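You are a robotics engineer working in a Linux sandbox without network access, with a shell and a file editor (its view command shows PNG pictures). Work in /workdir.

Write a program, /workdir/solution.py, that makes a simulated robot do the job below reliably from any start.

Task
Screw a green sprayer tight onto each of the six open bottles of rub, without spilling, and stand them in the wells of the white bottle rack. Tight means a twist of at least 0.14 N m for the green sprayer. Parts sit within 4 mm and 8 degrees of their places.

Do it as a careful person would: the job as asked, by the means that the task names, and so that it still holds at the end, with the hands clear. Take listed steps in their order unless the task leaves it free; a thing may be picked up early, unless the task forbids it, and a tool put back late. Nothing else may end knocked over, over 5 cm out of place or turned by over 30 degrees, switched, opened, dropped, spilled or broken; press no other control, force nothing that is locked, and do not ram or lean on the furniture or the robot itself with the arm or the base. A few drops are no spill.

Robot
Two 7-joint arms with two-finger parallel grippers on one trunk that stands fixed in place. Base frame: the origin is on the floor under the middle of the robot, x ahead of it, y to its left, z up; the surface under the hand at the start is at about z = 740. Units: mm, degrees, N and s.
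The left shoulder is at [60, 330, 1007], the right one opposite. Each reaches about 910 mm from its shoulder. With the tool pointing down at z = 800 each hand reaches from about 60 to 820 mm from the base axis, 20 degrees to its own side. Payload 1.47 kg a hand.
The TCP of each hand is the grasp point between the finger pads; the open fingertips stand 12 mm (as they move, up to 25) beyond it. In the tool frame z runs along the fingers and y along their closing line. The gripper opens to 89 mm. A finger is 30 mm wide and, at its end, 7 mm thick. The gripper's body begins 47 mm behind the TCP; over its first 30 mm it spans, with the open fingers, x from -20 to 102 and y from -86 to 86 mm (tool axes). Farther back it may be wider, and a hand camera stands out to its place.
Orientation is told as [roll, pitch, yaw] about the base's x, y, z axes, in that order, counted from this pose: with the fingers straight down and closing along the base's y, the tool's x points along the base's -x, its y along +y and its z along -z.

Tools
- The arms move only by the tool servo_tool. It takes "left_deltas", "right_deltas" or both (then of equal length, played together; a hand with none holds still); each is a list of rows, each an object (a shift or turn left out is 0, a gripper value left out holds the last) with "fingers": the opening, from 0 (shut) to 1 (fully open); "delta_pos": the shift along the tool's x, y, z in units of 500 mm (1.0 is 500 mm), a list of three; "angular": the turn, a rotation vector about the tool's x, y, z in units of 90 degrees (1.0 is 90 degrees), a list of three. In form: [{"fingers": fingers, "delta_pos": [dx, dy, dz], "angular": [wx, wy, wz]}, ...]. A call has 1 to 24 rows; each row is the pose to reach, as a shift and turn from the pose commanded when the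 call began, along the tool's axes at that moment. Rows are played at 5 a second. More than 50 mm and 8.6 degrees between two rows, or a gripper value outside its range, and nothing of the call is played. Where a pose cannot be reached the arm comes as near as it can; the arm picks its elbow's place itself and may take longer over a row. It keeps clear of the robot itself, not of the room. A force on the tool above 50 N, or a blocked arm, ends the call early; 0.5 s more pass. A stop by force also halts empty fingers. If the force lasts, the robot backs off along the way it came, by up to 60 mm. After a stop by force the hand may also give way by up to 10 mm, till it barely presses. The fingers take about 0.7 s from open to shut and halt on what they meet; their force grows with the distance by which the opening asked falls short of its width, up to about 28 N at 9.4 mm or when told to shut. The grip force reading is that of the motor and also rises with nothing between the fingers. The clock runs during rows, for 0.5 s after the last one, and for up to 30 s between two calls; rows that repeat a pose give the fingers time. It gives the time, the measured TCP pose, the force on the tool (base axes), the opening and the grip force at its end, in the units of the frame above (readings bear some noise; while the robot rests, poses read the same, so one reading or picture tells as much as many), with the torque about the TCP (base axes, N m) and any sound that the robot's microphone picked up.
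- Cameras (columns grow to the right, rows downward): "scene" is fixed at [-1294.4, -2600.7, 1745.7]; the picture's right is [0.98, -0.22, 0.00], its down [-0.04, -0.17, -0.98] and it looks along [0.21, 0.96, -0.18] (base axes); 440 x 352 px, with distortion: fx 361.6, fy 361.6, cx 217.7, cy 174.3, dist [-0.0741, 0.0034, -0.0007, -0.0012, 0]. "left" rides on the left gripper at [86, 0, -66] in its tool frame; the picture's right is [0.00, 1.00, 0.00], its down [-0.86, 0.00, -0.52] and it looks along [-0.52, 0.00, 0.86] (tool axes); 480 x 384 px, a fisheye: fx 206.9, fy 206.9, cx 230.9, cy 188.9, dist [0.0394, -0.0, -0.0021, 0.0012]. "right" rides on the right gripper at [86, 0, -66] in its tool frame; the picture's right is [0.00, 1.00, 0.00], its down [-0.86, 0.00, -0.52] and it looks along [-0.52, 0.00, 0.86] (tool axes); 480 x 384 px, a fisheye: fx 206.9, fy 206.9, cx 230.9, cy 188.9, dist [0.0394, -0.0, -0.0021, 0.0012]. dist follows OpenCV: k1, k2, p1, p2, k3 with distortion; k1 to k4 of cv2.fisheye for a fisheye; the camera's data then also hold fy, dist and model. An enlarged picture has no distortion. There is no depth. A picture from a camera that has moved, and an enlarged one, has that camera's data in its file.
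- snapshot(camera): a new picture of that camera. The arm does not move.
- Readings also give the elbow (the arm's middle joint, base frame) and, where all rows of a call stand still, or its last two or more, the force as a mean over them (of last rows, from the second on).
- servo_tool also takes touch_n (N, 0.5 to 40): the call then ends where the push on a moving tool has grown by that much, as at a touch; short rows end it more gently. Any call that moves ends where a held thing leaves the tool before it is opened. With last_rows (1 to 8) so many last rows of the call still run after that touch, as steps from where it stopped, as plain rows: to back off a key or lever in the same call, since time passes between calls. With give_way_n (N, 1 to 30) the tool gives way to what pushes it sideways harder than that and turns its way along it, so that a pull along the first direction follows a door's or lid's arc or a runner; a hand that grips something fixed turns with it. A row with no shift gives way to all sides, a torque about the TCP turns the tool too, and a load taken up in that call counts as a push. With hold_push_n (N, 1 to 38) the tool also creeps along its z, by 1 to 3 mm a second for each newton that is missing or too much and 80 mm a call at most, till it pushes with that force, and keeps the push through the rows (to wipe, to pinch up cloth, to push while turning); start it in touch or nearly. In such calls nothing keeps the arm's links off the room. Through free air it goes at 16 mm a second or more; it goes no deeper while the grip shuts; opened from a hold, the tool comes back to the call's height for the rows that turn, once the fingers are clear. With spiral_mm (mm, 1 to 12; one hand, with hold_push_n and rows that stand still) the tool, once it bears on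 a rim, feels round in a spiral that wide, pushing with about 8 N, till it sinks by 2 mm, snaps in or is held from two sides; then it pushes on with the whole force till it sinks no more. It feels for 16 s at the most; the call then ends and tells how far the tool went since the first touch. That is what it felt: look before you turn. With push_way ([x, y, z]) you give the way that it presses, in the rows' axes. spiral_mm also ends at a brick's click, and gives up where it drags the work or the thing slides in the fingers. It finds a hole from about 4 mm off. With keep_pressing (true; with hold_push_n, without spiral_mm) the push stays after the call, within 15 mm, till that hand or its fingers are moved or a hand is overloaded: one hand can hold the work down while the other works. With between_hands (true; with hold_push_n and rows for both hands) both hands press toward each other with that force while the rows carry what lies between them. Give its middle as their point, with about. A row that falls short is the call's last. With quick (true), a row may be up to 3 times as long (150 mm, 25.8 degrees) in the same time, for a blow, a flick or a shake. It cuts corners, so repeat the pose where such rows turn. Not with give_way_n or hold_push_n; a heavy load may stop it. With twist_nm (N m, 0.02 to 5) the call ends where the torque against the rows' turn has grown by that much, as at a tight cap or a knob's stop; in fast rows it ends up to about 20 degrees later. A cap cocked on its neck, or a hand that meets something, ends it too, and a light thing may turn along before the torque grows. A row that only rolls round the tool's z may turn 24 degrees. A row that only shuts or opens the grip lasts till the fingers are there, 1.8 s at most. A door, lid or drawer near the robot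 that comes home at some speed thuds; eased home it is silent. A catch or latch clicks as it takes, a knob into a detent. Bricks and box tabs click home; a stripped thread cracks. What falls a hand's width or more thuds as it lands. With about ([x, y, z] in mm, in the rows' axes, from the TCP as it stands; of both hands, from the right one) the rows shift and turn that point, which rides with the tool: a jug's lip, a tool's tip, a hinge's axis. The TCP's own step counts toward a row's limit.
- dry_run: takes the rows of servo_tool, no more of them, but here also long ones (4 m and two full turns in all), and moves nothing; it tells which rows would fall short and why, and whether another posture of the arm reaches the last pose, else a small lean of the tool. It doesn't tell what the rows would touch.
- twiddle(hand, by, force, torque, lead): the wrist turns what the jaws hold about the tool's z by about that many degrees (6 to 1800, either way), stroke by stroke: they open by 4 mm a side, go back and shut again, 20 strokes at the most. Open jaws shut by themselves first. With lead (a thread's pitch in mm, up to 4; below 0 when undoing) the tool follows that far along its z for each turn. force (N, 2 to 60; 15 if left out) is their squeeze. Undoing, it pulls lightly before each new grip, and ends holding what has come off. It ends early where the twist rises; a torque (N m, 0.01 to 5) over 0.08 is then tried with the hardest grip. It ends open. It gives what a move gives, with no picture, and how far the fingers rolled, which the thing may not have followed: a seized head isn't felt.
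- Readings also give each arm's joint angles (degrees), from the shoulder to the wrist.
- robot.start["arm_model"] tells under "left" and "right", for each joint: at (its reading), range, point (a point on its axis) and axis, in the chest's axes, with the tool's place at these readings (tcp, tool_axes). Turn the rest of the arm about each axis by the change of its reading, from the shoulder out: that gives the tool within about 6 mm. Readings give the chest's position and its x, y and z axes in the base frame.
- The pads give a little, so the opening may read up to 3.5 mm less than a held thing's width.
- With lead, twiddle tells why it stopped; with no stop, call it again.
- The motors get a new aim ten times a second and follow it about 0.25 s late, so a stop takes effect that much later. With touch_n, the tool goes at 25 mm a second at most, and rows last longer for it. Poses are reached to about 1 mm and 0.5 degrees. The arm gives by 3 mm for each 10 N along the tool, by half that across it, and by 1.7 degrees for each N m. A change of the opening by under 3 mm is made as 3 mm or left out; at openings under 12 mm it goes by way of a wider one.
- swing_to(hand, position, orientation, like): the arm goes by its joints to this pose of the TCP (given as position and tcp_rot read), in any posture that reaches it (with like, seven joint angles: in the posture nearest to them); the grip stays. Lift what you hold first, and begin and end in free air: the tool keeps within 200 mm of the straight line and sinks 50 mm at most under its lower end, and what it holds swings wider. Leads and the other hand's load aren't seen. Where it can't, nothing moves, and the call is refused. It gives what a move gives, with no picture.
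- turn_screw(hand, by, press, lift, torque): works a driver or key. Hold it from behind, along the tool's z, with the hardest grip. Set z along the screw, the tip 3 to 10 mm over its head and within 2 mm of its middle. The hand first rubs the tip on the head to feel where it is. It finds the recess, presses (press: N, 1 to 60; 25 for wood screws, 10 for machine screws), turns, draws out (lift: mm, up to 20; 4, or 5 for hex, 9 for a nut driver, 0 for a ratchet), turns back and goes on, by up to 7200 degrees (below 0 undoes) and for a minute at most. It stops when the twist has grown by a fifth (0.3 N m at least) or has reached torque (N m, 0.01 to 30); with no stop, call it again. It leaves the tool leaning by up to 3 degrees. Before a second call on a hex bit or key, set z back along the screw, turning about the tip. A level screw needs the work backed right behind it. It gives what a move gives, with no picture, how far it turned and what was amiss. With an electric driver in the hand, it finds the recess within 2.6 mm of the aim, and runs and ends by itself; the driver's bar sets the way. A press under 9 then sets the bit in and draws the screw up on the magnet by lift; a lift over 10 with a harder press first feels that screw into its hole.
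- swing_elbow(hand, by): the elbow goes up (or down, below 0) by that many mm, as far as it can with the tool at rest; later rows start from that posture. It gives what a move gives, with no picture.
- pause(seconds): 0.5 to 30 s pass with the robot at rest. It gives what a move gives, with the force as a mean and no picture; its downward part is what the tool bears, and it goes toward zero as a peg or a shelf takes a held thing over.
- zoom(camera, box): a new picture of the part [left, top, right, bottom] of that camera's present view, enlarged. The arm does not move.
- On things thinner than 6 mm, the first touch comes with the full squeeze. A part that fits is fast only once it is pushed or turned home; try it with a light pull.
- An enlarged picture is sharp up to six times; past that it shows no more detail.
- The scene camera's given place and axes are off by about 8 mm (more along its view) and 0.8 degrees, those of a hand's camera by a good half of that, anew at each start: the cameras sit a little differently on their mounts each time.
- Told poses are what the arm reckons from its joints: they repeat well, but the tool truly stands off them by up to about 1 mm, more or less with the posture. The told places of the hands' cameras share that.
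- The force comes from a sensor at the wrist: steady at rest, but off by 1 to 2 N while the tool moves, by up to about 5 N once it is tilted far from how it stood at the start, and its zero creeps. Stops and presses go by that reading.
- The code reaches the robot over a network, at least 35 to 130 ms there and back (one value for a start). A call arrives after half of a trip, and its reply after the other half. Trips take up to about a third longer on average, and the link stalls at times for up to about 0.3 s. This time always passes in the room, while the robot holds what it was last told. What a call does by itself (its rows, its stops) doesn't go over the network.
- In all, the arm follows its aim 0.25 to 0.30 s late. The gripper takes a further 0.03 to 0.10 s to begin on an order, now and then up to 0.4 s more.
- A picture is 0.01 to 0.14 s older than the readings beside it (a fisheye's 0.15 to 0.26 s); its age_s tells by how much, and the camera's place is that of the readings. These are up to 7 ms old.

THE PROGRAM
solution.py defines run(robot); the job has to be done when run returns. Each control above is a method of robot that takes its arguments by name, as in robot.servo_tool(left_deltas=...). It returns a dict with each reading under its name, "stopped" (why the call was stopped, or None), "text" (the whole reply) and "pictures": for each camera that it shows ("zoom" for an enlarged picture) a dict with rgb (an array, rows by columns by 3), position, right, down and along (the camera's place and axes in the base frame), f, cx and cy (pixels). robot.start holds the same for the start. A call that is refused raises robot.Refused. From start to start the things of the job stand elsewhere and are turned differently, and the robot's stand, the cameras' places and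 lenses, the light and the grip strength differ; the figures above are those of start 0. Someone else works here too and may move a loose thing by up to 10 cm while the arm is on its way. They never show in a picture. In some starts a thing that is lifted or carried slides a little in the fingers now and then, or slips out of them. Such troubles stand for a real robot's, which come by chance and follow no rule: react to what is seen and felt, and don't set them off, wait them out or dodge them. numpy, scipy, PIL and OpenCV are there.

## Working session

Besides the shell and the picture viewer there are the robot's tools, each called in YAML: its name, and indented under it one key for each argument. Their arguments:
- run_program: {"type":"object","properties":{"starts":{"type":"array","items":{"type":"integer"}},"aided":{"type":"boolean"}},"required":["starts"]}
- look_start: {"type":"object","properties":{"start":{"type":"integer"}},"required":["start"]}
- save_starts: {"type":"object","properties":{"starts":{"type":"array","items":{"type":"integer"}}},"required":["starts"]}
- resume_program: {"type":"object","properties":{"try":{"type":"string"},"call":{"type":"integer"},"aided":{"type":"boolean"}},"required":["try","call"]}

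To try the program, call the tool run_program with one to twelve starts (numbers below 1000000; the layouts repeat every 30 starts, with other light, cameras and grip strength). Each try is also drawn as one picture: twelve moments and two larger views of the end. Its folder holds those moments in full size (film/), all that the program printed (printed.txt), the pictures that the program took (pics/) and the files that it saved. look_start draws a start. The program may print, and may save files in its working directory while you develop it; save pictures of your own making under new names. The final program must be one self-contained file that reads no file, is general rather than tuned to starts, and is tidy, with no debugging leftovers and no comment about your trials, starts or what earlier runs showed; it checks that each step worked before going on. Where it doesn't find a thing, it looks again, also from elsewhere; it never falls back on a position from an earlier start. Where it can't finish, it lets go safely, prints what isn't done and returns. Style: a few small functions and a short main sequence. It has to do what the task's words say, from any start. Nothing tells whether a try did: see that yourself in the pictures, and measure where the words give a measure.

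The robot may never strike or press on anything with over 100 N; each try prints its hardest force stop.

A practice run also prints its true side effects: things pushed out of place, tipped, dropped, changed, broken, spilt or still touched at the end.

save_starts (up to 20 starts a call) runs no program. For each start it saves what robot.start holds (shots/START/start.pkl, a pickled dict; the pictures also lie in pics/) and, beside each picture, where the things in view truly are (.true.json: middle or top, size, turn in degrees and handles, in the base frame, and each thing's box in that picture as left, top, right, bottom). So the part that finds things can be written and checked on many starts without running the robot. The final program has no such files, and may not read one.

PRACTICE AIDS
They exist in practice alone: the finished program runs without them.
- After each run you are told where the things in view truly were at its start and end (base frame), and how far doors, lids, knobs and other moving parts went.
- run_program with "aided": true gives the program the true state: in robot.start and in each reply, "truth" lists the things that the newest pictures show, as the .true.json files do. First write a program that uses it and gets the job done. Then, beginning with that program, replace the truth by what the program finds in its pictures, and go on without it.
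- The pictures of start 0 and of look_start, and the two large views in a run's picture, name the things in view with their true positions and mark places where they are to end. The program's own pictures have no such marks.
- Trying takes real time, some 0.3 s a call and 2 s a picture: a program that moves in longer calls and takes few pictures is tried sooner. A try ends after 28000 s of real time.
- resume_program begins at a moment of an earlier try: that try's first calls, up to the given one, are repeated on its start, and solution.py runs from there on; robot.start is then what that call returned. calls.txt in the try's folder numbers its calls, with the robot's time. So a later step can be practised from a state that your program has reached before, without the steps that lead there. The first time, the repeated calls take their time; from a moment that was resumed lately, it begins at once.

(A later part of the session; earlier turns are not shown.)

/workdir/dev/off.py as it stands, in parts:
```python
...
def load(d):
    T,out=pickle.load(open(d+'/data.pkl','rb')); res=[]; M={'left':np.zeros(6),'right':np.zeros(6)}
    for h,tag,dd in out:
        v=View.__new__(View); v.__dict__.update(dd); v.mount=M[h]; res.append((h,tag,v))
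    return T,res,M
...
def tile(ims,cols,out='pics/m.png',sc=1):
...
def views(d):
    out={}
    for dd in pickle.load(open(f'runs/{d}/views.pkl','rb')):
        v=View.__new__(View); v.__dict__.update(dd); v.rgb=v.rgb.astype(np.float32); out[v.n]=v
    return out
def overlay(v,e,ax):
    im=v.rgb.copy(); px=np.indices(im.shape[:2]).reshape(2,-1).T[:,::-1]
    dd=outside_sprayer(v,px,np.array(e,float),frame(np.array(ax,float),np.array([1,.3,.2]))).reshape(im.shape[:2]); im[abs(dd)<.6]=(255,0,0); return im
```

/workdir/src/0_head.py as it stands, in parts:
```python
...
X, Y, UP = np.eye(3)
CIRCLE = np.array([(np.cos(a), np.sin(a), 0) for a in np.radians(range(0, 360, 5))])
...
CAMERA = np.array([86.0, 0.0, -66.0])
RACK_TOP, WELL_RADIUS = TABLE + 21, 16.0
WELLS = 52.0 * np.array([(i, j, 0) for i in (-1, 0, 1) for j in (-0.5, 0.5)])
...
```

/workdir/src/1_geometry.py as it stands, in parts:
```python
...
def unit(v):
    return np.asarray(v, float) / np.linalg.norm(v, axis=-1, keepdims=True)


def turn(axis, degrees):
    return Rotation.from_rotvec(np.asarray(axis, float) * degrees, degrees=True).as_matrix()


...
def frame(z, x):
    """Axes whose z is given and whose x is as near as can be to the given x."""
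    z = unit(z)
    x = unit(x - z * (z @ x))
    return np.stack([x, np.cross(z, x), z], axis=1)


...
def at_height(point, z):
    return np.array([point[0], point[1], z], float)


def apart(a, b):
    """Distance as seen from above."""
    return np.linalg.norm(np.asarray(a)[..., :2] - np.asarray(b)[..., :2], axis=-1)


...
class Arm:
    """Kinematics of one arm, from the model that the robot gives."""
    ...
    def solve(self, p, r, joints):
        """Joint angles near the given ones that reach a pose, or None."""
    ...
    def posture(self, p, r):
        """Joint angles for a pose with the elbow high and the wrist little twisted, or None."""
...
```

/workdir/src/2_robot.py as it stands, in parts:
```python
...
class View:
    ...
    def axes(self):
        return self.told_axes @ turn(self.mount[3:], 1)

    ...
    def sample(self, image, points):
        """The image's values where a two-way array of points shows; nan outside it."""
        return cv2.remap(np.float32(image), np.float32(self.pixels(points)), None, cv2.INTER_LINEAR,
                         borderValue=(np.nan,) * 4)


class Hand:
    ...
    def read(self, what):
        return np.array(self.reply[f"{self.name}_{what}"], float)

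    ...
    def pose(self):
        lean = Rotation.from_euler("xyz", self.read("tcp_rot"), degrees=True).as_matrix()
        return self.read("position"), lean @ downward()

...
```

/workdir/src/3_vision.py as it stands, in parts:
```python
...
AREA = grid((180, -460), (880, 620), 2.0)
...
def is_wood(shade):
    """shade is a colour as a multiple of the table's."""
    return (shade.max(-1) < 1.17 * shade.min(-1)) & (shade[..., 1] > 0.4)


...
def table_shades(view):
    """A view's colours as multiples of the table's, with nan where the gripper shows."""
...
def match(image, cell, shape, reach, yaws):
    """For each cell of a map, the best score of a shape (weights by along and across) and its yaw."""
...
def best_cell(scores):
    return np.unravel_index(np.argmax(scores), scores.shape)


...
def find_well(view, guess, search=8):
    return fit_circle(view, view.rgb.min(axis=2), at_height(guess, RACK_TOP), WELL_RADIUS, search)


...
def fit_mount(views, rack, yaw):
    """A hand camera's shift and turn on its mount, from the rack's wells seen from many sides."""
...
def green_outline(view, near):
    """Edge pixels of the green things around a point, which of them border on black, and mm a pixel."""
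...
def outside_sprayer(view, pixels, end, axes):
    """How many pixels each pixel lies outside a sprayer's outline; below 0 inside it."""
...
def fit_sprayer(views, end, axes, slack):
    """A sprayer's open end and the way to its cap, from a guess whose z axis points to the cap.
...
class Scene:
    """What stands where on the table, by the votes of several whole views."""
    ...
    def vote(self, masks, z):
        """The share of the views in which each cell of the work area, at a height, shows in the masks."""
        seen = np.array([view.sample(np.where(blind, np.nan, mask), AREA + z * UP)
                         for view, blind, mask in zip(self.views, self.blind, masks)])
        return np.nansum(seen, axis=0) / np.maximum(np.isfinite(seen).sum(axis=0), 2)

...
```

```bash
cd /workdir; python3 - <<'EOF'
exec(open('dev/off.py').read())
for s in (48,37,39,53,56,40,47,31,55):
    V=views('025_start%d'%s); T=[t for v in V.values() for t in v.truth if 'rack' in t['name']][0]
    L=open('runs/025_start%d/log.txt'%s).read().split('\n')
    import re
    for l in [l for l in L if 'calibrate' in l][:4]:
        a,b=map(int,re.search(r'c(\d+)-(\d+)',l).groups()); vs=[V[k] for k in V if a<k<=b]
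        if len(vs)<7: print(s,l[:70],len(vs)); continue
        m=np.zeros(6)
        for v in vs: v.mount=m
        rack=at_height(T['centre'],RACK_TOP); yaw=T['yaw']
        out=[]
        for it in range(2):
            n=[sum(find_well(v,rack+turn(UP,yaw)@w) is not None for w in WELLS) for v in vs]; out.append(n)
            try: m[:],g=fit_mount(vs,rack,yaw)
            except Failed as e: g=str(e)
        print(s,vs[0].hand,'FAIL' if '!!' in l else 'ok',out,m,g)
EOF
```

```text
48 left FAIL [[0, 0, 0, 0, 6, 0, 0], [0, 0, 0, 0, 6, 0, 0]] [0. 0. 0. 0. 0. 0.] too few wells of the rack were seen
48 left FAIL [[0, 0, 0, 1, 5, 0, 0], [0, 0, 0, 1, 5, 0, 0]] [0. 0. 0. 0. 0. 0.] too few wells of the rack were seen
48 left FAIL [[0, 0, 0, 0, 6, 0, 0], [0, 0, 0, 0, 6, 0, 0]] [0. 0. 0. 0. 0. 0.] too few wells of the rack were seen
48 left FAIL [[0, 0, 0, 4, 6, 0, 0], [0, 0, 0, 4, 6, 0, 0]] [0. 0. 0. 0. 0. 0.] too few wells of the rack were seen
37 left ok [[6, 6, 6, 6, 6, 6, 6], [6, 6, 6, 6, 6, 6, 6]] [-0.6  -0.42  8.96 -0.58  0.02  0.36] True
37 right FAIL [[6, 6, 6, 6, 6, 6, 6], [6, 6, 6, 6, 6, 6, 6]] [ 4.34 -1.44 -1.45  0.17 -0.13 -0.47] False
37 right ok [[6, 6, 6, 6, 6, 6, 6], [6, 6, 6, 6, 6, 6, 6]] [ 3.04 -3.41 -2.15 -0.41 -0.01  0.16] True
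39 left FAIL [[6, 6, 6, 6, 6, 6, 6], [6, 6, 6, 6, 6, 6, 6]] [-1.59  3.38  1.59  0.07  0.55 -0.07] False
39 left ok [[6, 6, 6, 6, 6, 6, 6], [6, 6, 6, 6, 6, 6, 6]] [-1.24  3.88  0.54  0.    0.48 -0.5 ] True
39 right ok [[6, 6, 6, 6, 6, 6, 6], [6, 6, 6, 6, 6, 6, 6]] [ 0.29 -0.22  1.82 -0.13  0.08  0.01] True
53 left ok [[6, 6, 6, 6, 6, 6, 6], [6, 6, 6, 6, 6, 6, 6]] [ 0.4   1.22  2.09 -0.36  0.15  0.39] True
53 right FAIL [[6, 6, 6, 6, 6, 6, 6], [6, 6, 6, 6, 6, 6, 6]] [ 2.47 -0.56  2.67 -0.1  -0.03 -0.2 ] False
53 right ok [[6, 6, 6, 6, 6, 6, 6], [6, 6, 6, 6, 6, 6, 6]] [ 1.13 -1.38  1.86 -0.34  0.32 -0.42] True
56 left FAIL [[6, 6, 6, 6, 6, 6, 6], [6, 6, 6, 6, 6, 6, 6]] [ 1.04 -1.52  3.01 -0.44  0.37  0.14] False
56 left ok [[6, 6, 6, 6, 6, 6, 6], [6, 6, 6, 6, 6, 6, 6]] [ 1.68 -0.66  3.51 -0.15  0.16 -0.  ] True
56   !! c84-94 t157 calibrate(right) failed: a pose is out of the right a 4
56   !! c119-129 t217 calibrate(right) failed: a pose is out of the right 4
40 left FAIL [[6, 6, 6, 6, 6, 6, 6], [6, 6, 6, 6, 6, 6, 6]] [ 2.09 -1.61  3.84 -0.05  0.24  0.46] False
40 left FAIL [[6, 6, 6, 6, 6, 6, 6], [6, 6, 6, 6, 6, 6, 6]] [ 2.6   0.16  3.46  0.2   0.21 -0.14] False
40 left ok [[6, 6, 6, 6, 6, 6, 6], [6, 6, 6, 6, 6, 6, 6]] [ 2.78 -2.11  3.49 -0.19  0.04  0.66] True
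40 right ok [[6, 6, 6, 6, 6, 6, 6], [6, 6, 6, 6, 6, 6, 6]] [ 3.43  2.45 -0.96 -0.34 -0.3  -0.7 ] True
47 left ok [[6, 6, 6, 6, 6, 6, 6], [6, 6, 6, 6, 6, 6, 6]] [ 3.3   3.85 -0.08 -0.23 -0.11 -0.72] True
47   !! c43-53 t94 calibrate(right) failed: a pose is out of the right ar 4
47   !! c78-88 t156 calibrate(right) failed: a pose is out of the right a 4
47   !! c113-123 t219 calibrate(right) failed: a pose is out of the right 4
31 left ok [[6, 6, 6, 6, 6, 6, 6], [6, 6, 6, 6, 6, 6, 6]] [ 2.85  1.33 -7.33 -0.08 -0.21 -0.18] True
31 right ok [[6, 6, 6, 6, 6, 6, 6], [6, 6, 6, 6, 6, 6, 6]] [ 2.05 -0.56 -3.78  0.08 -0.27 -0.29] True
55 left ok [[6, 6, 6, 6, 6, 6, 6], [6, 6, 6, 6, 6, 6, 6]] [ 2.36  2.69 -8.37  0.08 -0.22  0.25] True
55 right ok [[6, 6, 4, 4, 6, 6, 6], [6, 6, 6, 6, 6, 6, 6]] [-7.02 -2.83 -2.88 -0.56 -0.01 -0.58] True
```

```bash
cd /workdir; for s in 31 55 40; do echo == $s; grep -B3 -A1 '!!' runs/025_start$s/log.txt | grep -v "survey(left\|back_off\|calibrate\|^--" | cut -c1-210 | head -24; done; echo; grep -h "STOP\|heard" runs/025*/log.txt | cut -c1-250 | head
```

```text
== 31
  c409-409 t662 r1230 best_grasp -> ((-5,30,-10,0,1),1)
  c413-413 t669 r1239 fit_sprayer -> ([752.7  60.4 750.7],[0.986, 0.12, -0.119]) | true [752.0, 61.0, 752.0] tilt 97
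  c406-417 t676 r1251 pick_up(left,[766.  62. 751.]) -> ([-4.8  0.  20.2],[-0.957, -0.0, 0.29],True)
  !! c417-418 t678 present(left,[482. -20. 975.],[-4.8  0.  20.2],[-0.957, -0.0, 0.29]) failed: a pose is out of the left arm's reach
      c425 left servo_tool TOUCH  [435.3, 200.6, 775.0] F [0.3, -0.3, 0.2] M [0.05, 0.05, 0.0] op 20.4 g 27.6 rot [0.0, 0.1, 0.0]
  c788-789 t1288 r2936 tap_home -> 13.68
  c781-791 t1290 r2941 stand_in_well(right,[422.  26. 761.],M) -> None
== 55
      c269 right servo_tool TWIST  [422.3, 103.9, 1001.1] F [0.6, 0.6, -0.3] M [0.0, 0.12, -0.04] op 20.1 g 27.7 rot [1.3, -0.4, 12.8]
      c273 right servo_tool TWIST  [422.2, 103.6, 1002.0] F [0.5, 0.4, 0.0] M [0.06, 0.16, -0.05] op 20.1 g 27.9 rot [1.2, -0.7, 33.5]
  c264-274 t429 r817 tighten -> None
  !! c274-275 t431 take_upright(right,[422.7 103.7 974.8],[0.001, -0.025, 1.0],27.00,M) failed: the right hand was stopped on its way: None
      c289 left servo_tool TOUCH  [434.1, 199.6, 779.8] F [-0.9, 0.0, 0.7] M [-0.01, -0.15, 0.0] op 27.9 g 27.6 rot [0.0, 0.0, 0.0]
== 40
  c6-26 t39 r52 survey -> Scene(rack [422. 144.] b[[532, -16], [402, -56], [472, -8], [410, 2], [522, -72], [462, -66]] lying [[700, 470, 751], [576, 486, 751], [552, 100, 751], [646, 140, 751], [590, 146, 751]
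  c46-66 t106 r118 survey -> Scene(rack [422. 142.] b[[530, -16], [402, -52], [472, -6], [462, -64], [520, -72], [410, 4]] lying [[576, 484, 751], [700, 462, 751], [590, 146, 751], [552, 100, 751], [476, 308, 7
  c266-266 t433 r589 fit_sprayer -> ([707.4 469.2 752.5],[-0.719, -0.684, -0.124]) | true [708.0, 472.0, 752.0] tilt 97
  c266-266 t433 r589 on_a_bottle -> False
  c266-266 t433 r589 best_grasp -> ((-2,30,0,0,1),4)
  !! c270-270 t438 fit_sprayer((v266,v270),[707.4 469.2 752.5],M,(4,1,1,2,5)) failed: the sprayer's outline doesn't fit
  !! c264-270 t438 pick_up(left,[702. 460. 751.]) failed: the sprayer's outline doesn't fit
```

```bash
cd /workdir; cat > dev/cal.py <<'EOF'
exec(open('dev/off.py').read())
import re
def cals(s,run='025'):
    V=views('%s_start%d'%(run,s)); T=[t for v in V.values() for t in v.truth if 'rack' in t['name']][0]; out=[]
    for l in open('runs/%s_start%d/log.txt'%(run,s)):
        if 'calibrate' in l:
            a,b=map(int,re.search(r'c(\d+)-(\d+)',l).groups()); vs=[V[k] for k in V if a<k<=b]; m=np.zeros(6)
            for v in vs: v.mount=m
            out.append((vs,m,at_height(T['centre'],RACK_TOP),T['yaw'],'!!' not in l))
    return out
EOF
python3 - <<'EOF'
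exec(open('dev/cal.py').read())
for s,bad,good in ((37,1,2),(39,0,1),(53,1,2),(40,0,2),(40,1,2),(56,0,1)):
    C=cals(s); vs,m,rack,yaw,_=C[good]
    for i in range(2): m[:],g=fit_mount(vs,rack,yaw)
    def cen(vs):
        for v in vs: v.mount=m
        return np.array([np.mean([find_well(v,rack+turn(UP,yaw)@w) for w in WELLS],axis=0)[:2] for v in vs])
    c0=cen(vs); c1=cen(C[bad][0]); print(s,'good',np.round(c0-c0.mean(0),1).tolist(),'\n   bad',np.round(c1-c0.mean(0),1).tolist())
vs=cals(48)[0][0]; tile([v.rgb for v in vs[:6]],3,sc=.8)
EOF
```

```text
37 good [[-0.6, -0.1], [-0.2, -0.7], [0.4, -0.2], [0.3, -0.4], [0.3, 0.8], [-0.2, 0.2], [0.1, 0.5]] 
   bad [[-0.2, 0.2], [0.5, 0.2], [-0.1, -0.1], [-0.6, 1.2], [0.8, -0.7], [-0.2, 0.1], [-0.8, 2.8]]
39 good [[-0.2, 0.2], [0.1, 0.3], [0.1, 0.0], [0.1, 0.4], [0.4, 0.4], [-0.6, -0.5], [-0.0, -0.7]] 
   bad [[-0.5, -0.3], [-0.0, 0.0], [0.4, 0.8], [-0.3, -0.1], [-0.3, 2.4], [0.0, -0.0], [-0.5, -0.5]]
53 good [[-0.4, -0.2], [0.2, 0.1], [-0.1, -0.2], [-0.1, 0.4], [0.0, -0.3], [0.6, 0.2], [-0.1, 0.0]] 
   bad [[-0.1, 0.1], [-0.3, 0.2], [0.7, -0.6], [0.2, 0.9], [-0.5, -0.9], [-0.3, -0.8], [-0.8, 0.6]]
40 good [[0.0, 0.0], [-0.2, 0.2], [-0.6, -0.3], [0.3, -0.3], [-0.3, 0.1], [-0.1, 0.3], [0.7, -0.0]] 
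   bad [[-0.2, 0.1], [-0.2, 0.3], [-0.4, -0.1], [-0.5, -1.5], [0.3, 0.3], [-0.0, 0.2], [0.3, 0.4]]
40 good [[0.0, 0.0], [-0.2, 0.2], [-0.6, -0.3], [0.3, -0.3], [-0.3, 0.1], [-0.1, 0.3], [0.7, -0.0]] 
   bad [[-0.1, -0.4], [-0.7, -0.1], [0.2, -0.1], [1.1, -1.7], [1.9, -0.7], [-0.5, -0.1], [0.3, 0.6]]
56 good [[-0.8, -0.1], [-0.1, 0.3], [0.4, -0.6], [0.3, -0.1], [0.2, -0.0], [-0.0, 0.8], [0.1, -0.2]] 
   bad [[-0.1, -0.2], [-0.1, 0.3], [-0.1, 0.4], [0.6, 1.2], [0.2, 0.6], [-0.8, -0.9], [1.3, -0.5]]
```

View /workdir/pics/m.png

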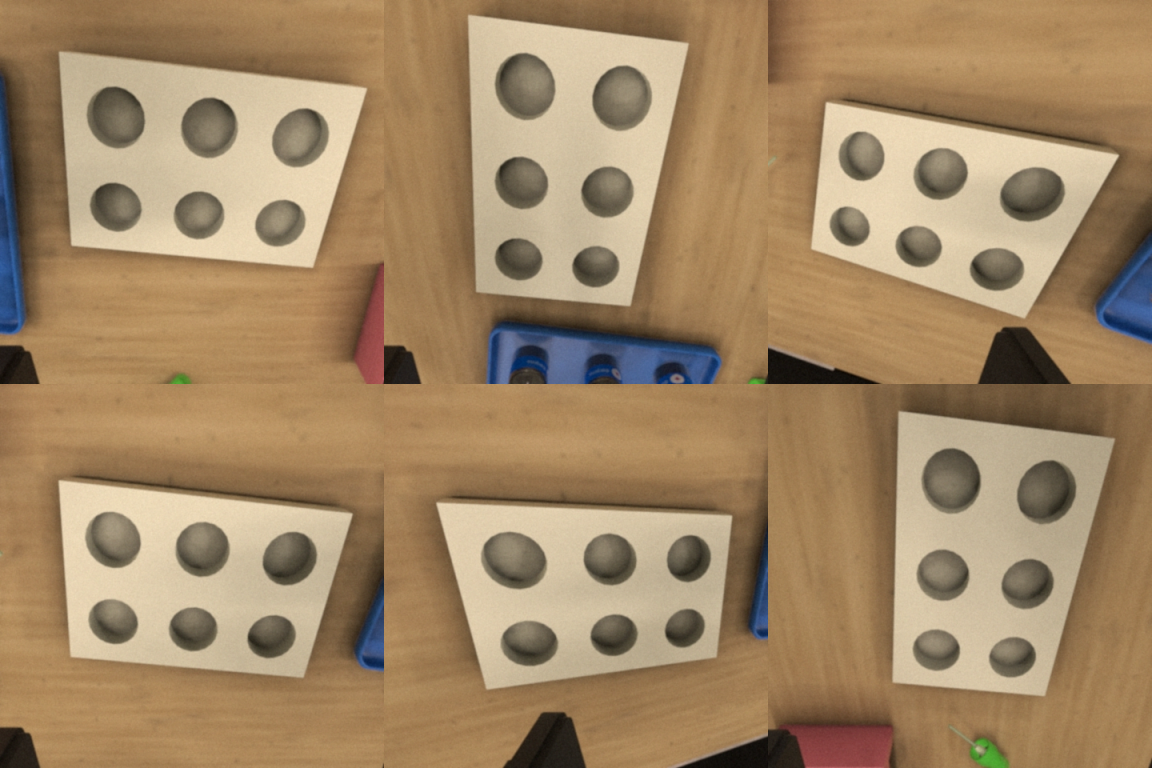

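```bash
cd /workdir; python3 - <<'EOF'
exec(open('dev/cal.py').read())
for s,i in ((37,1),(39,0),(40,1)):
    print(s,[np.round(v.told_place-v.pose[0]-v.pose[1]@CAMERA,1).tolist() for v in cals(s)[i][0]])
vs,m,rack,yaw,_=cals(48)[0]
def fc(view,image,middle,radius,search):
    slopes, fitted = CIRCLE + UP, radius
    m0=middle
    for width in (search, 4, 2):
        steps = np.linspace(-width, width, 61)
        values = view.sample(image, middle + CIRCLE[:, None] * (fitted + steps)[:, None])
        edges = steps[np.nan_to_num(ndimage.gaussian_filter1d(values, 2, order=1)).argmax(axis=1)]
        fit = least_squares(lambda x: slopes @ x - edges, np.zeros(3), loss="cauchy", f_scale=width / 10)
        middle, fitted = middle + [*fit.x[:2], 0], fitted + fit.x[2]
    return np.round([*(middle-m0)[:2],np.mean(abs(fit.fun) < 0.45),fitted],2).tolist()
for v in vs: print([fc(v,v.rgb.min(axis=2),rack+turn(UP,yaw)@w,16,8) for w in WELLS[:3]])
EOF
cat runs/025_start37/pics/04*zoom.json | head -c 900; sed -n 44,62p runs/025_start37/calls.txt | tr '\n' ';'
```

```text
37 [[0.5, -0.6, -0.6], [1.0, -1.1, -0.2], [1.1, -0.9, -0.5], [1.2, -0.7, -0.6], [1.3, -0.8, -0.7], [0.7, -0.3, -0.8], [0.8, -0.0, -0.4]]
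39 [[-0.6, 0.5, 0.1], [-0.2, 1.0, -0.0], [0.1, 0.7, 0.3], [0.3, 0.8, 0.5], [0.6, 1.7, -0.7], [-0.1, 0.2, 0.1], [-0.4, 0.5, -0.1]]
40 [[-0.2, -0.7, 0.0], [0.2, -0.2, 0.1], [1.0, -0.8, 0.3], [1.4, -0.5, 0.2], [0.3, 0.2, -0.4], [1.2, -0.3, 0.4], [0.4, -1.0, 0.4]]
[[4.56, -2.52, 0.32, 14.24], [2.56, 1.05, 0.31, 13.23], [4.18, -5.04, 0.39, 13.65]]
[[-4.41, -0.1, 0.29, 13.86], [-3.13, -2.64, 0.32, 14.59], [1.37, 0.8, 0.31, 14.08]]
[[0.52, -0.23, 0.31, 11.4], [-4.51, 2.8, 0.31, 12.93], [-1.51, 2.05, 0.31, 9.68]]
[[1.6, -1.1, 0.29, 14.0], [-1.72, 2.24, 0.25, 14.77], [0.01, 2.77, 0.35, 12.98]]
[[8.16, -1.37, 1.0, 16.12], [9.06, -1.38, 1.0, 16.19], [8.18, -2.39, 1.0, 16.05]]
[[1.5, 1.32, 0.31, 12.64], [0.04, 3.51, 0.32, 12.42], [-0.71, -0.26, 0.39, 11.42]]
[[3.06, 0.11, 0.35, 11.06], [-0.93, 1.45, 0.32, 14.02], [0.67, 2.61, 0.33, 10.92]]
{"position": [573.8, -21.1, 989.7], "right": [-0.0004, -0.9056, -0.4242], "down": [-0.8576, -0.2179, 0.4658], "along": [-0.5142, 0.364, -0.7766], "f": 432.3, "cx": 57.9, "cy": 340.6, "age_s": 0.173}{"position": [573.6, 6.7, 996.4], "right": [-0.0036, -1.0, 0.0015], "down": [-0.8566, 0.0038, 0.5159], "along": [-0.5159, 0.0006, -0.8567], "f": 488.2, "cx": 241.0, "cy": 354.2, "age_s": 0.17}{"position": [573.7, 35.4, 990.2], "right": [0.0015, -0.9065, 0.4222], "down": [-0.8568, 0.2166, 0.468], "along": [-0.5157, -0.3624, -0.7763], "f": 434.2, "cx": 418.6, "cy": 340.8, "age_s": 0.19}{"position": [487.2, -79.3, 995.9], "right": [-1.0, 0.002, -0.0007], "down": [0.0014, 0.8557, 0.5175], "along": [0.0018, 0.5175, -0.8557], "f": 488.2, "cx": 238.1, "cy": 354.4, "age_s": 0.165}{"position": [459.4, -78.8, 990.0], "right": [-0.9051, -0.0033, -0.4251], "down": [-0.2218, 0.8568, 0.4655], "along": [0.3644 76.7 s swing_to;45 83.0 s swing_to;46 84.4 s swing_to;47 86.4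 s servo_tool;48 86.5 s zoom;49 92.5 s swing_to;50 92.6 s zoom;51 95.6 s swing_to;52 95.7 s zoom;53 97.1 s swing_to;54 97.2 s zoom;55 98.6 s swing_to;56 98.6 s zoom;57 101.5 s swing_to;58 101.6 s zoom;59 103.0 s swing_to;60 103.0 s zoom;61 104.2 s servo_tool;62 106.1 s swing_to;
```

```bash
cd /workdir; for s in 31 37 40 34 55 53; do echo == $s; grep -h " hang ->" runs/025_start$s/log.txt | awk '{printf "%s ",$NF}'; echo; grep -h "tap_home" runs/025_start$s/log.txt | sed 's/c\([0-9]*\)-\([0-9]*\)/\1 \2/' | awk '{printf "%d:%s ",$2-$1,$NF}'; echo; grep -h "tighten ->" runs/025_start$s/log.txt | sed 's/c\([0-9]*\)-\([0-9]*\)/\1 \2/' | awk '{printf "%d ",($2-$1-2)/4}'; echo;  grep -h TWIST runs/025_start$s/log.txt | head -1 | cut -c60-140; done; grep -h "fit_sprayer ->" runs/025_start{31,37,40}/log.txt | awk '{print $NF}' | sort -n | uniq -c | tr '\n' ' '
python3 - <<'EOF'
exec(open('dev/off.py').read())
V=views('025_start40'); tile([V[266].rgb,overlay(V[270],[707.4,469.2,752.5],[-0.719, -0.684, -0.124])],2)
EOF
```

```text
== 31
41.98 25.20 27.02 42.37 26.38 27.64 42.65 26.62 27.22 41.92 26.69 26.75 42.35 27.48 27.34 41.34 26.67 27.58 
1:5.88 1:13.62 1:6.07 1:13.94 1:6.05 1:13.62 1:6.12 1:13.35 1:5.55 1:13.94 1:5.54 1:13.68 
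2 2 2 2 2 2 
 [-0.4, 0.8, -0.5] M [0.0, 0.0, -0.05] op 20.0 g 27.2 rot [0.9, -0.1, 3.7]
== 37
41.31 26.06 27.44 40.79 26.89 27.52 40.71 26.73 26.93 42.43 25.84 27.01 39.94 26.40 26.01 41.81 26.56 27.06 
2:5.81 2:14.24 2:5.49 1:14.12 2:6.41 1:13.53 1:6.53 2:13.81 2:5.44 2:13.41 1:6.81 1:14.36 
2 2 2 2 2 2 
 [-0.7, 0.7, 0.0] M [-0.01, 0.01, 0.05] op 20.3 g 27.7 rot [0.5, -1.0, 19.3]
== 40
42.69 25.63 26.46 41.97 25.88 27.77 42.65 25.45 28.12 42.52 25.70 26.63 43.33 27.28 27.06 42.34 25.54 27.87 
2:5.69 8:13.96 1:6.47 3:14.87 1:6.85 3:15.32 1:6.32 8:13.73 1:6.53 1:14.06 3:6.14 8:15.37 
2 2 2 2 2 2 
[-0.2, 0.2, 0.2] M [0.01, -0.07, -0.07] op 20.4 g 27.8 rot [0.1, 0.4, 11.6]
== 34
43.54 26.70 27.39 43.57 27.26 26.24 
1:5.74 1:13.09 1:6.37 2:12.64 
2 2 
 [0.5, 0.5, -0.3] M [0.0, -0.01, -0.09] op 20.1 g 28.4 rot [0.0, 0.5, 5.4]
== 55
42.58 27.33 30.74 42.15 26.55 27.36 28.95 
1:7.08 1:17.44 2:6.75 1:16.75 
2 2 1 
 [0.7, 0.5, 0.0] M [-0.02, 0.08, -0.08] op 20.5 g 28.6 rot [1.0, -0.9, 15.9]
== 53
45.06 26.30 26.93 
1:5.66 1:12.83 
2 
 [0.1, 0.4, -0.1] M [0.01, 0.01, -0.05] op 20.5 g 28.0 rot [-0.1, 0.1, 15.3]
     75 0      33 1      39 97 
```

View /workdir/pics/m.png

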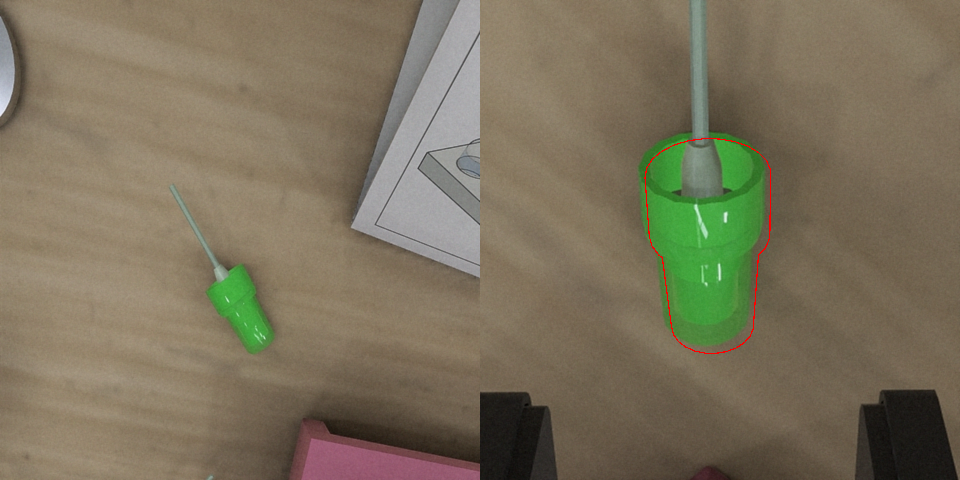

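```bash
cd /workdir; cat > dev/refit.py <<'EOF'
exec(open('dev/off.py').read())
import re,os
def fitq(views,end,axes,slack):
    global check
    Q=[]; old=check
    outl=[(v,*green_outline(v,end+15*axes[:,2])) for v in views]
    check=lambda c,o: None
    try: e,a=fit_sprayer(views,end,axes,slack)
    finally: check=old
    for v,px,hid,sc in outl:
        off=outside_sprayer(v,px,e,frame(a,np.array([1,.3,.2])))*sc; off=np.where(hid,np.maximum(off,0),off)
        Q.append((round(float(np.mean(abs(off[off<3])<.8)),2),int(np.sum(off<3))))
    return e,a,Q
EOF
python3 - <<'EOF'
exec(open('dev/refit.py').read())
ims=[]
for s in (40,31,37,55,53,34):
    V=views('025_start%d'%s); ks=list(V); res=[]
    for l in open('runs/025_start%d/log.txt'%s):
        m=re.match(r'\s+(?:!! )?c(\d+)-\d+ t\d+ (?:r\d+ )?fit_sprayer',l)
        if not m: continue
        k=int(m.group(1))
        if '!!' in l: e,a=np.array([707.4,469.2,752.5]),np.array([-0.719, -0.684, -0.124])
        else:
            n=[float(x) for x in re.findall(r'-?\d+\.?\d*',l.split('->')[1].split('|')[0])]; e,a=np.array(n[:3]),unit(n[3:6])
        v=V[k]; px,hid,sc=green_outline(v,e+15*a); off=outside_sprayer(v,px,e,frame(a,np.array([1,.3,.2])))*sc; off=np.where(hid,np.maximum(off,0),off)
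        q=np.mean(abs(off[off<3])<.8); res.append('%d%s'%(q*100,'L' if abs(a[2])<.5 else ''))
        if q<.62 and len(ims)<6:
            im=overlay(v,e,a); im[px[:,1],px[:,0]]=(255,255,0); im[px[:,1]-1,px[:,0]]=(255,255,0); ims.append(im)
    print(s,' '.join(res))
tile(ims,3,sc=.9)
EOF
```

```text
40 90L 75L 82 100 100 88 87 100 89L 10L 90L 78L 90 100 100 88 87 100 90L 76L 92 100 100 86 85 100 87L 76L 88 100 100 87 88 100 90L 27L 85 100 100 87 84 100 89L 68L 92 100 100 87 86 100
31 89L 76L 100 94 100 100 96 100 86L 77L 100 100 100 100 100 100 88L 71L 100 91 100 100 100 100 86L 67L 87L 76L 100 85 100 100 100 100 87L 74L 100 100 100 100 100 100 87L 25L 100 100 100 100 100 90
37 85L 76L 90 84 92 100 89 93 90L 72L 94 99 100 100 91 100 82L 68L 76 93 100 100 92 89 87L 76L 92 100 90 100 94 100 88L 76L 78 96 100 100 93 100 84L 72L 94 100 100 100 79 100
55 63L 76L 82 97 100 80 100 83 67L 66L 81 97 91 84 89 89L 74L 90 98 100 100 67L
53 84L 26L 100 100 98 100 100 100 84L
34 92L 76L 77 94 100 93 100 100 91L 75L 83 96 100 92 100 100 79L
```

View /workdir/pics/m.png

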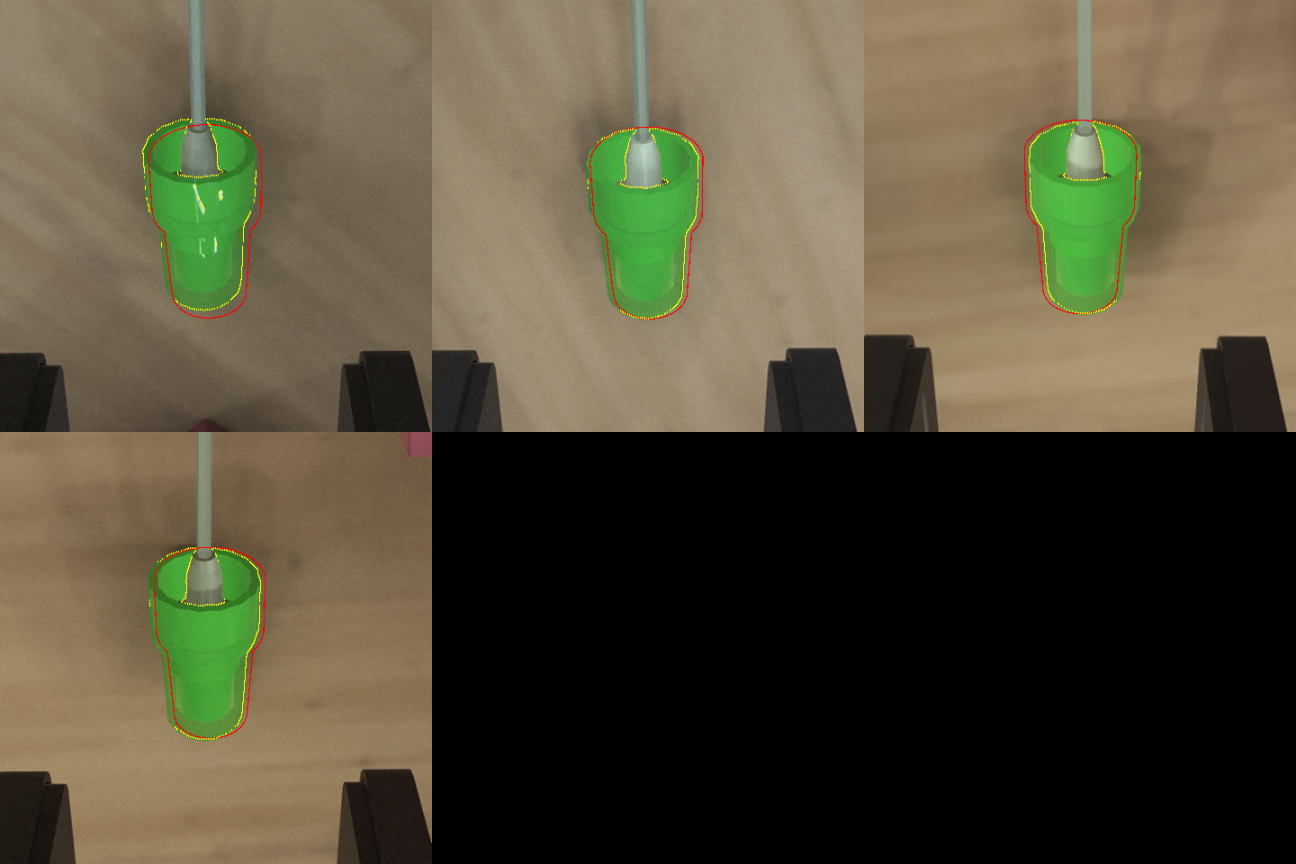

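```bash
cd /workdir; cat summ.py | head -20; python3 - <<'EOF'
exec(open('dev/off.py').read())
st=pickle.load(open('shots/0/start.pkl','rb')); A=Arm(st,'left'); print(A.range.tolist())
for tilt in (-17,-8,0,8,13,18,25):
    row=[]
    for x in (400,450,500):
        for y in (-20,30,80,120):
            axis=turn(Y,tilt)@(-X); end=np.array([-4,0,17.]); r=frame(UP,-Y)@frame(axis,UP).T; p=np.array([x,y,975.])-r@end
            q=A.posture(p,r); row.append('--------' if q is None else '%3d/%4d'%(q[5],q[4]))
    print(tilt,np.round(axis,2),' '.join(row))
EOF
```

```text
import json,pickle,numpy as np
for s in range(30):
    d=pickle.load(open(f'shots/{s}/start.pkl','rb'))
    things={}
    for c in ['left','right','scene']:
        for t in json.load(open(f'shots/{s}/pics/000_{c}.true.json'))['things']:
            things[(t['name'],tuple(t['centre']))]=t
    print('==',s,d['left_position'],d['right_position'],d['left_tcp_rot'],d['chest position'])
    names={}
    for k,t in things.items(): names.setdefault(t['name'],[]).append(t)
    for n,l in names.items():
        print('  ',n,l[0].get('size'),l[0].get('foot_top_z'),[(*map(int,t['centre']),int(t.get('yaw',0)))+((t['tilt'],) if t.get('tilt') else ()) for t in l])
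[[-175.0, 175.0], [-116.0, 118.0], [-175.0, 175.0], [-3.0, 181.0], [-175.0, 175.0], [-95.0, 178.0], [-175.0, 175.0]]
-17 [-0.96  0.   -0.29]  61/  93  65/  85  70/  77  75/  71  65/  91  70/  85  75/  79  80/  74  70/  91  75/  86  80/  81  85/  77
-8 [-0.99  0.   -0.14]  72/  99  76/  92  81/  83  86/  77  76/  98  81/  92  86/  85  90/  81  79/  98  84/  93  89/  87  94/  84
0 [-1.  0.  0.]  83/ 104  87/  96  92/  88  97/  82  86/ 103  91/  97  96/  90 100/  85  87/ 103  93/  97  98/  92 102/  88
8 [-0.99  0.    0.14]  94/ 108  99/ 100 103/  92 108/  85  95/ 107 100/ 101 105/  94 110/  89  96/ 107 101/ 102 106/  96 111/  92
13 [-0.97  0.    0.22] 101/ 109 105/ 101 110/  93 114/  87 101/ 109 106/ 103 111/  96 115/  91 101/ 109 106/ 104 111/  99 115/  95
18 [-0.95  0.    0.31] 107/ 111 112/ 103 116/  95 120/  89 107/ 111 111/ 104 116/  98 120/  93 106/ 111 111/ 106 116/ 101 120/  97
25 [-0.91  0.    0.42] 115/ 112 120/ 105 124/  97 128/  91 114/ 112 119/ 106 123/ 100 127/  95 112/ 113 117/ 108 122/ 103 126/  99
```

```bash
cd /workdir; ls runs/025_start31 | head; sed -n 413,426p runs/025_start31/calls.txt | tr '\n' ';'; grep -h "^  c\|!!" runs/025_start31/log.txt | grep -B1 -A3 '!! c417' | cut -c1-200; python3 - <<'EOF'
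exec(open('dev/off.py').read())
st=pickle.load(open('shots/1/start.pkl','rb')); A=Arm(st,'left')
axis=unit(np.array([-0.957, -0.0, 0.29])); end=np.array([-4.8,0,20.2]); r=frame(UP,-Y)@frame(axis,UP).T; p=np.array([482,-20,975.])-r@end
print(p,r,A.posture(p,r))
seeds = [np.array([45.0, 0, -20, 120, a, 50, b]) for a in (0, -70, 70) for b in (-120, 0, 120)]
for s in seeds: print(A.solve(p,r,s))
EOF
```

```text
calls.txt
film
film.png
log.txt
pics
printed.txt
solution.py
views.pkl
413 669.6 s zoom;414 671.0 s servo_tool;415 673.8 s servo_tool;416 674.9 s servo_tool;417 676.9 s servo_tool;418 678.7 s servo_tool;419 679.8 s servo_tool;420 680.7 s swing_to;421 684.4 s swing_to;422 687.8 s swing_to;423 694.2 s swing_to;424 695.8 s servo_tool;425 699.8 s servo_tool;426 700.9 s servo_tool;  c406-417 t676 r1251 pick_up(left,[766.  62. 751.]) -> ([-4.8  0.  20.2],[-0.957, -0.0, 0.29],True)
  !! c417-418 t678 present(left,[482. -20. 975.],[-4.8  0.  20.2],[-0.957, -0.0, 0.29]) failed: a pose is out of the left arm's reach
  c422-428 t709 r1304 put_down -> None
  c418-428 t709 r1304 back_off -> None
  c428-448 t745 r1356 survey -> Scene(rack [474.  52.] b[[656, -182], [594, -180], [532, -236]] lying [[450, 194, 751], [570, -80, 751], [712, 62, 751]] up [[528, 82], [528, 30], [474, 82]])
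[482.    -2.06 964.55] [[ 0.    1.    0.  ]
 [-0.29  0.   -0.96]
 [-0.96  0.    0.29]] [ 22.6   29.08 -12.34 127.42 110.42 105.82  25.78]
[ 166.57  -64.2  -147.61  104.65  -91.25  -77.87 -165.51]
[ 22.6   29.08 -12.34 127.42 110.42 105.82  25.78]
[ 39.47  32.29 -30.21 128.11 116.64 113.59  28.75]
[ 139.3  -109.6   -95.57   96.1  -167.49  -38.29 -118.49]
[  83.89   82.88  -70.73  133.23 -168.25  141.47   80.69]
[ 50.96  36.89 -42.38 128.86 122.71 120.01  32.1 ]
[ 162.88  -66.61 -143.16  104.48  -94.61  -74.1  -165.2 ]
[ 30.63  30.19 -20.84 127.73 113.13 109.36  27.  ]
[ 34.54  30.99 -24.98 127.88 114.61 111.18  27.71]
```

```bash
cd /workdir; cat > dev/surv.py <<'EOF'
exec(open('dev/off.py').read())
import re
def surveys(d):
    V=views(d); out=[]
    for l in open('runs/%s/log.txt'%d):
        if ' survey' in l:
            a,b=map(int,re.search(r'c(\d+)-(\d+)',l).groups()); vs=[V[k] for k in V if a<k<=b]
            last={v.hand:v.mount for v in V.values()}
            for v in vs: v.mount=last[v.hand]
            if len(vs)==8: out.append(vs)
    return out
def truths(vs,name):
    T=[]
    for v in vs:
        for t in v.truth:
            if name in t['name'] and all(np.linalg.norm(np.subtract(t['centre'],u['centre']))>4 for u in T): T.append(t)
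    return T
EOF
python3 - <<'EOF'
exec(open('dev/surv.py').read())
ims=[]
for s,idx in ((31,(0,1,2,3)),(37,(0,2,3)),(40,(0,3,4))):
    Sv=surveys('025_start%d'%s)
    for i in idx:
        vs=Sv[i]; sc=Scene(); sc.views=vs; shades=np.array([table_shades(v) for v in vs]); sc.blind=np.isnan(shades[...,0])
        white = np.clip((np.minimum(shades[..., 2], 1.3 * shades.min(-1)) - 1.1) / 0.4, 0, 1)
        T=truths(vs,'rack')[0]; res=[]
        W=sc.vote(white,RACK_TOP); wood=sc.vote(is_wood(shades),RACK_TOP)
        for img in (W,np.clip(W*2,0,1),np.clip(2*W,0,1)-wood):
            scores,yaws=match(img,2,rack_shape,112,range(0,180,3)); near=apart(AREA,T['centre'])<30
            c=best_cell(np.where(near,scores,-9)); far=np.where((apart(AREA,T['centre'])>90)&(AREA[...,0]<720),scores,-9)
            res.append('%.2f (%d,%d,%d) far %.2f'%(scores[c],*(AREA[c]-T['centre'])[:2],(yaws[c]-T['yaw']+90)%180-90,far.max()))
        print(s,i,res)
        if i==idx[-1]: ims+= [W*255]
tile(ims,3,sc=.8)
EOF
```

```text
31 0 ['0.84 (0,0,-1) far 0.26', '0.83 (0,0,-1) far 0.26', '1.23 (0,0,-1) far 0.44']
31 1 ['0.57 (0,-2,-1) far 0.26', '0.73 (0,0,-1) far 0.26', '1.08 (0,0,-1) far 0.43']
31 2 ['0.28 (0,0,-1) far 0.12', '0.51 (0,0,-1) far 0.22', '0.83 (0,0,-1) far 0.43']
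31 3 ['0.26 (0,-2,-1) far 0.14', '0.49 (0,-2,-1) far 0.23', '0.81 (0,-2,-1) far 0.45']
37 0 ['0.73 (0,-1,-1) far 0.23', '0.72 (0,-1,-1) far 0.22', '1.06 (0,-1,-1) far 0.40']
37 2 ['0.26 (0,-2,-1) far 0.13', '0.48 (0,-2,-1) far 0.22', '0.75 (0,-2,-1) far 0.37']
37 3 ['0.27 (0,-2,-1) far 0.15', '0.49 (0,-2,-1) far 0.22', '0.76 (0,-2,-1) far 0.37']
40 0 ['0.80 (1,0,0) far 0.25', '0.75 (1,2,0) far 0.25', '1.12 (1,2,0) far 0.39']
40 3 ['0.77 (1,-1,0) far 0.25', '0.79 (1,-1,0) far 0.24', '1.13 (1,-1,0) far 0.38']
40 4 ['0.34 (0,1,0) far 0.13', '0.59 (0,1,0) far 0.23', '0.89 (0,1,0) far 0.32']
```

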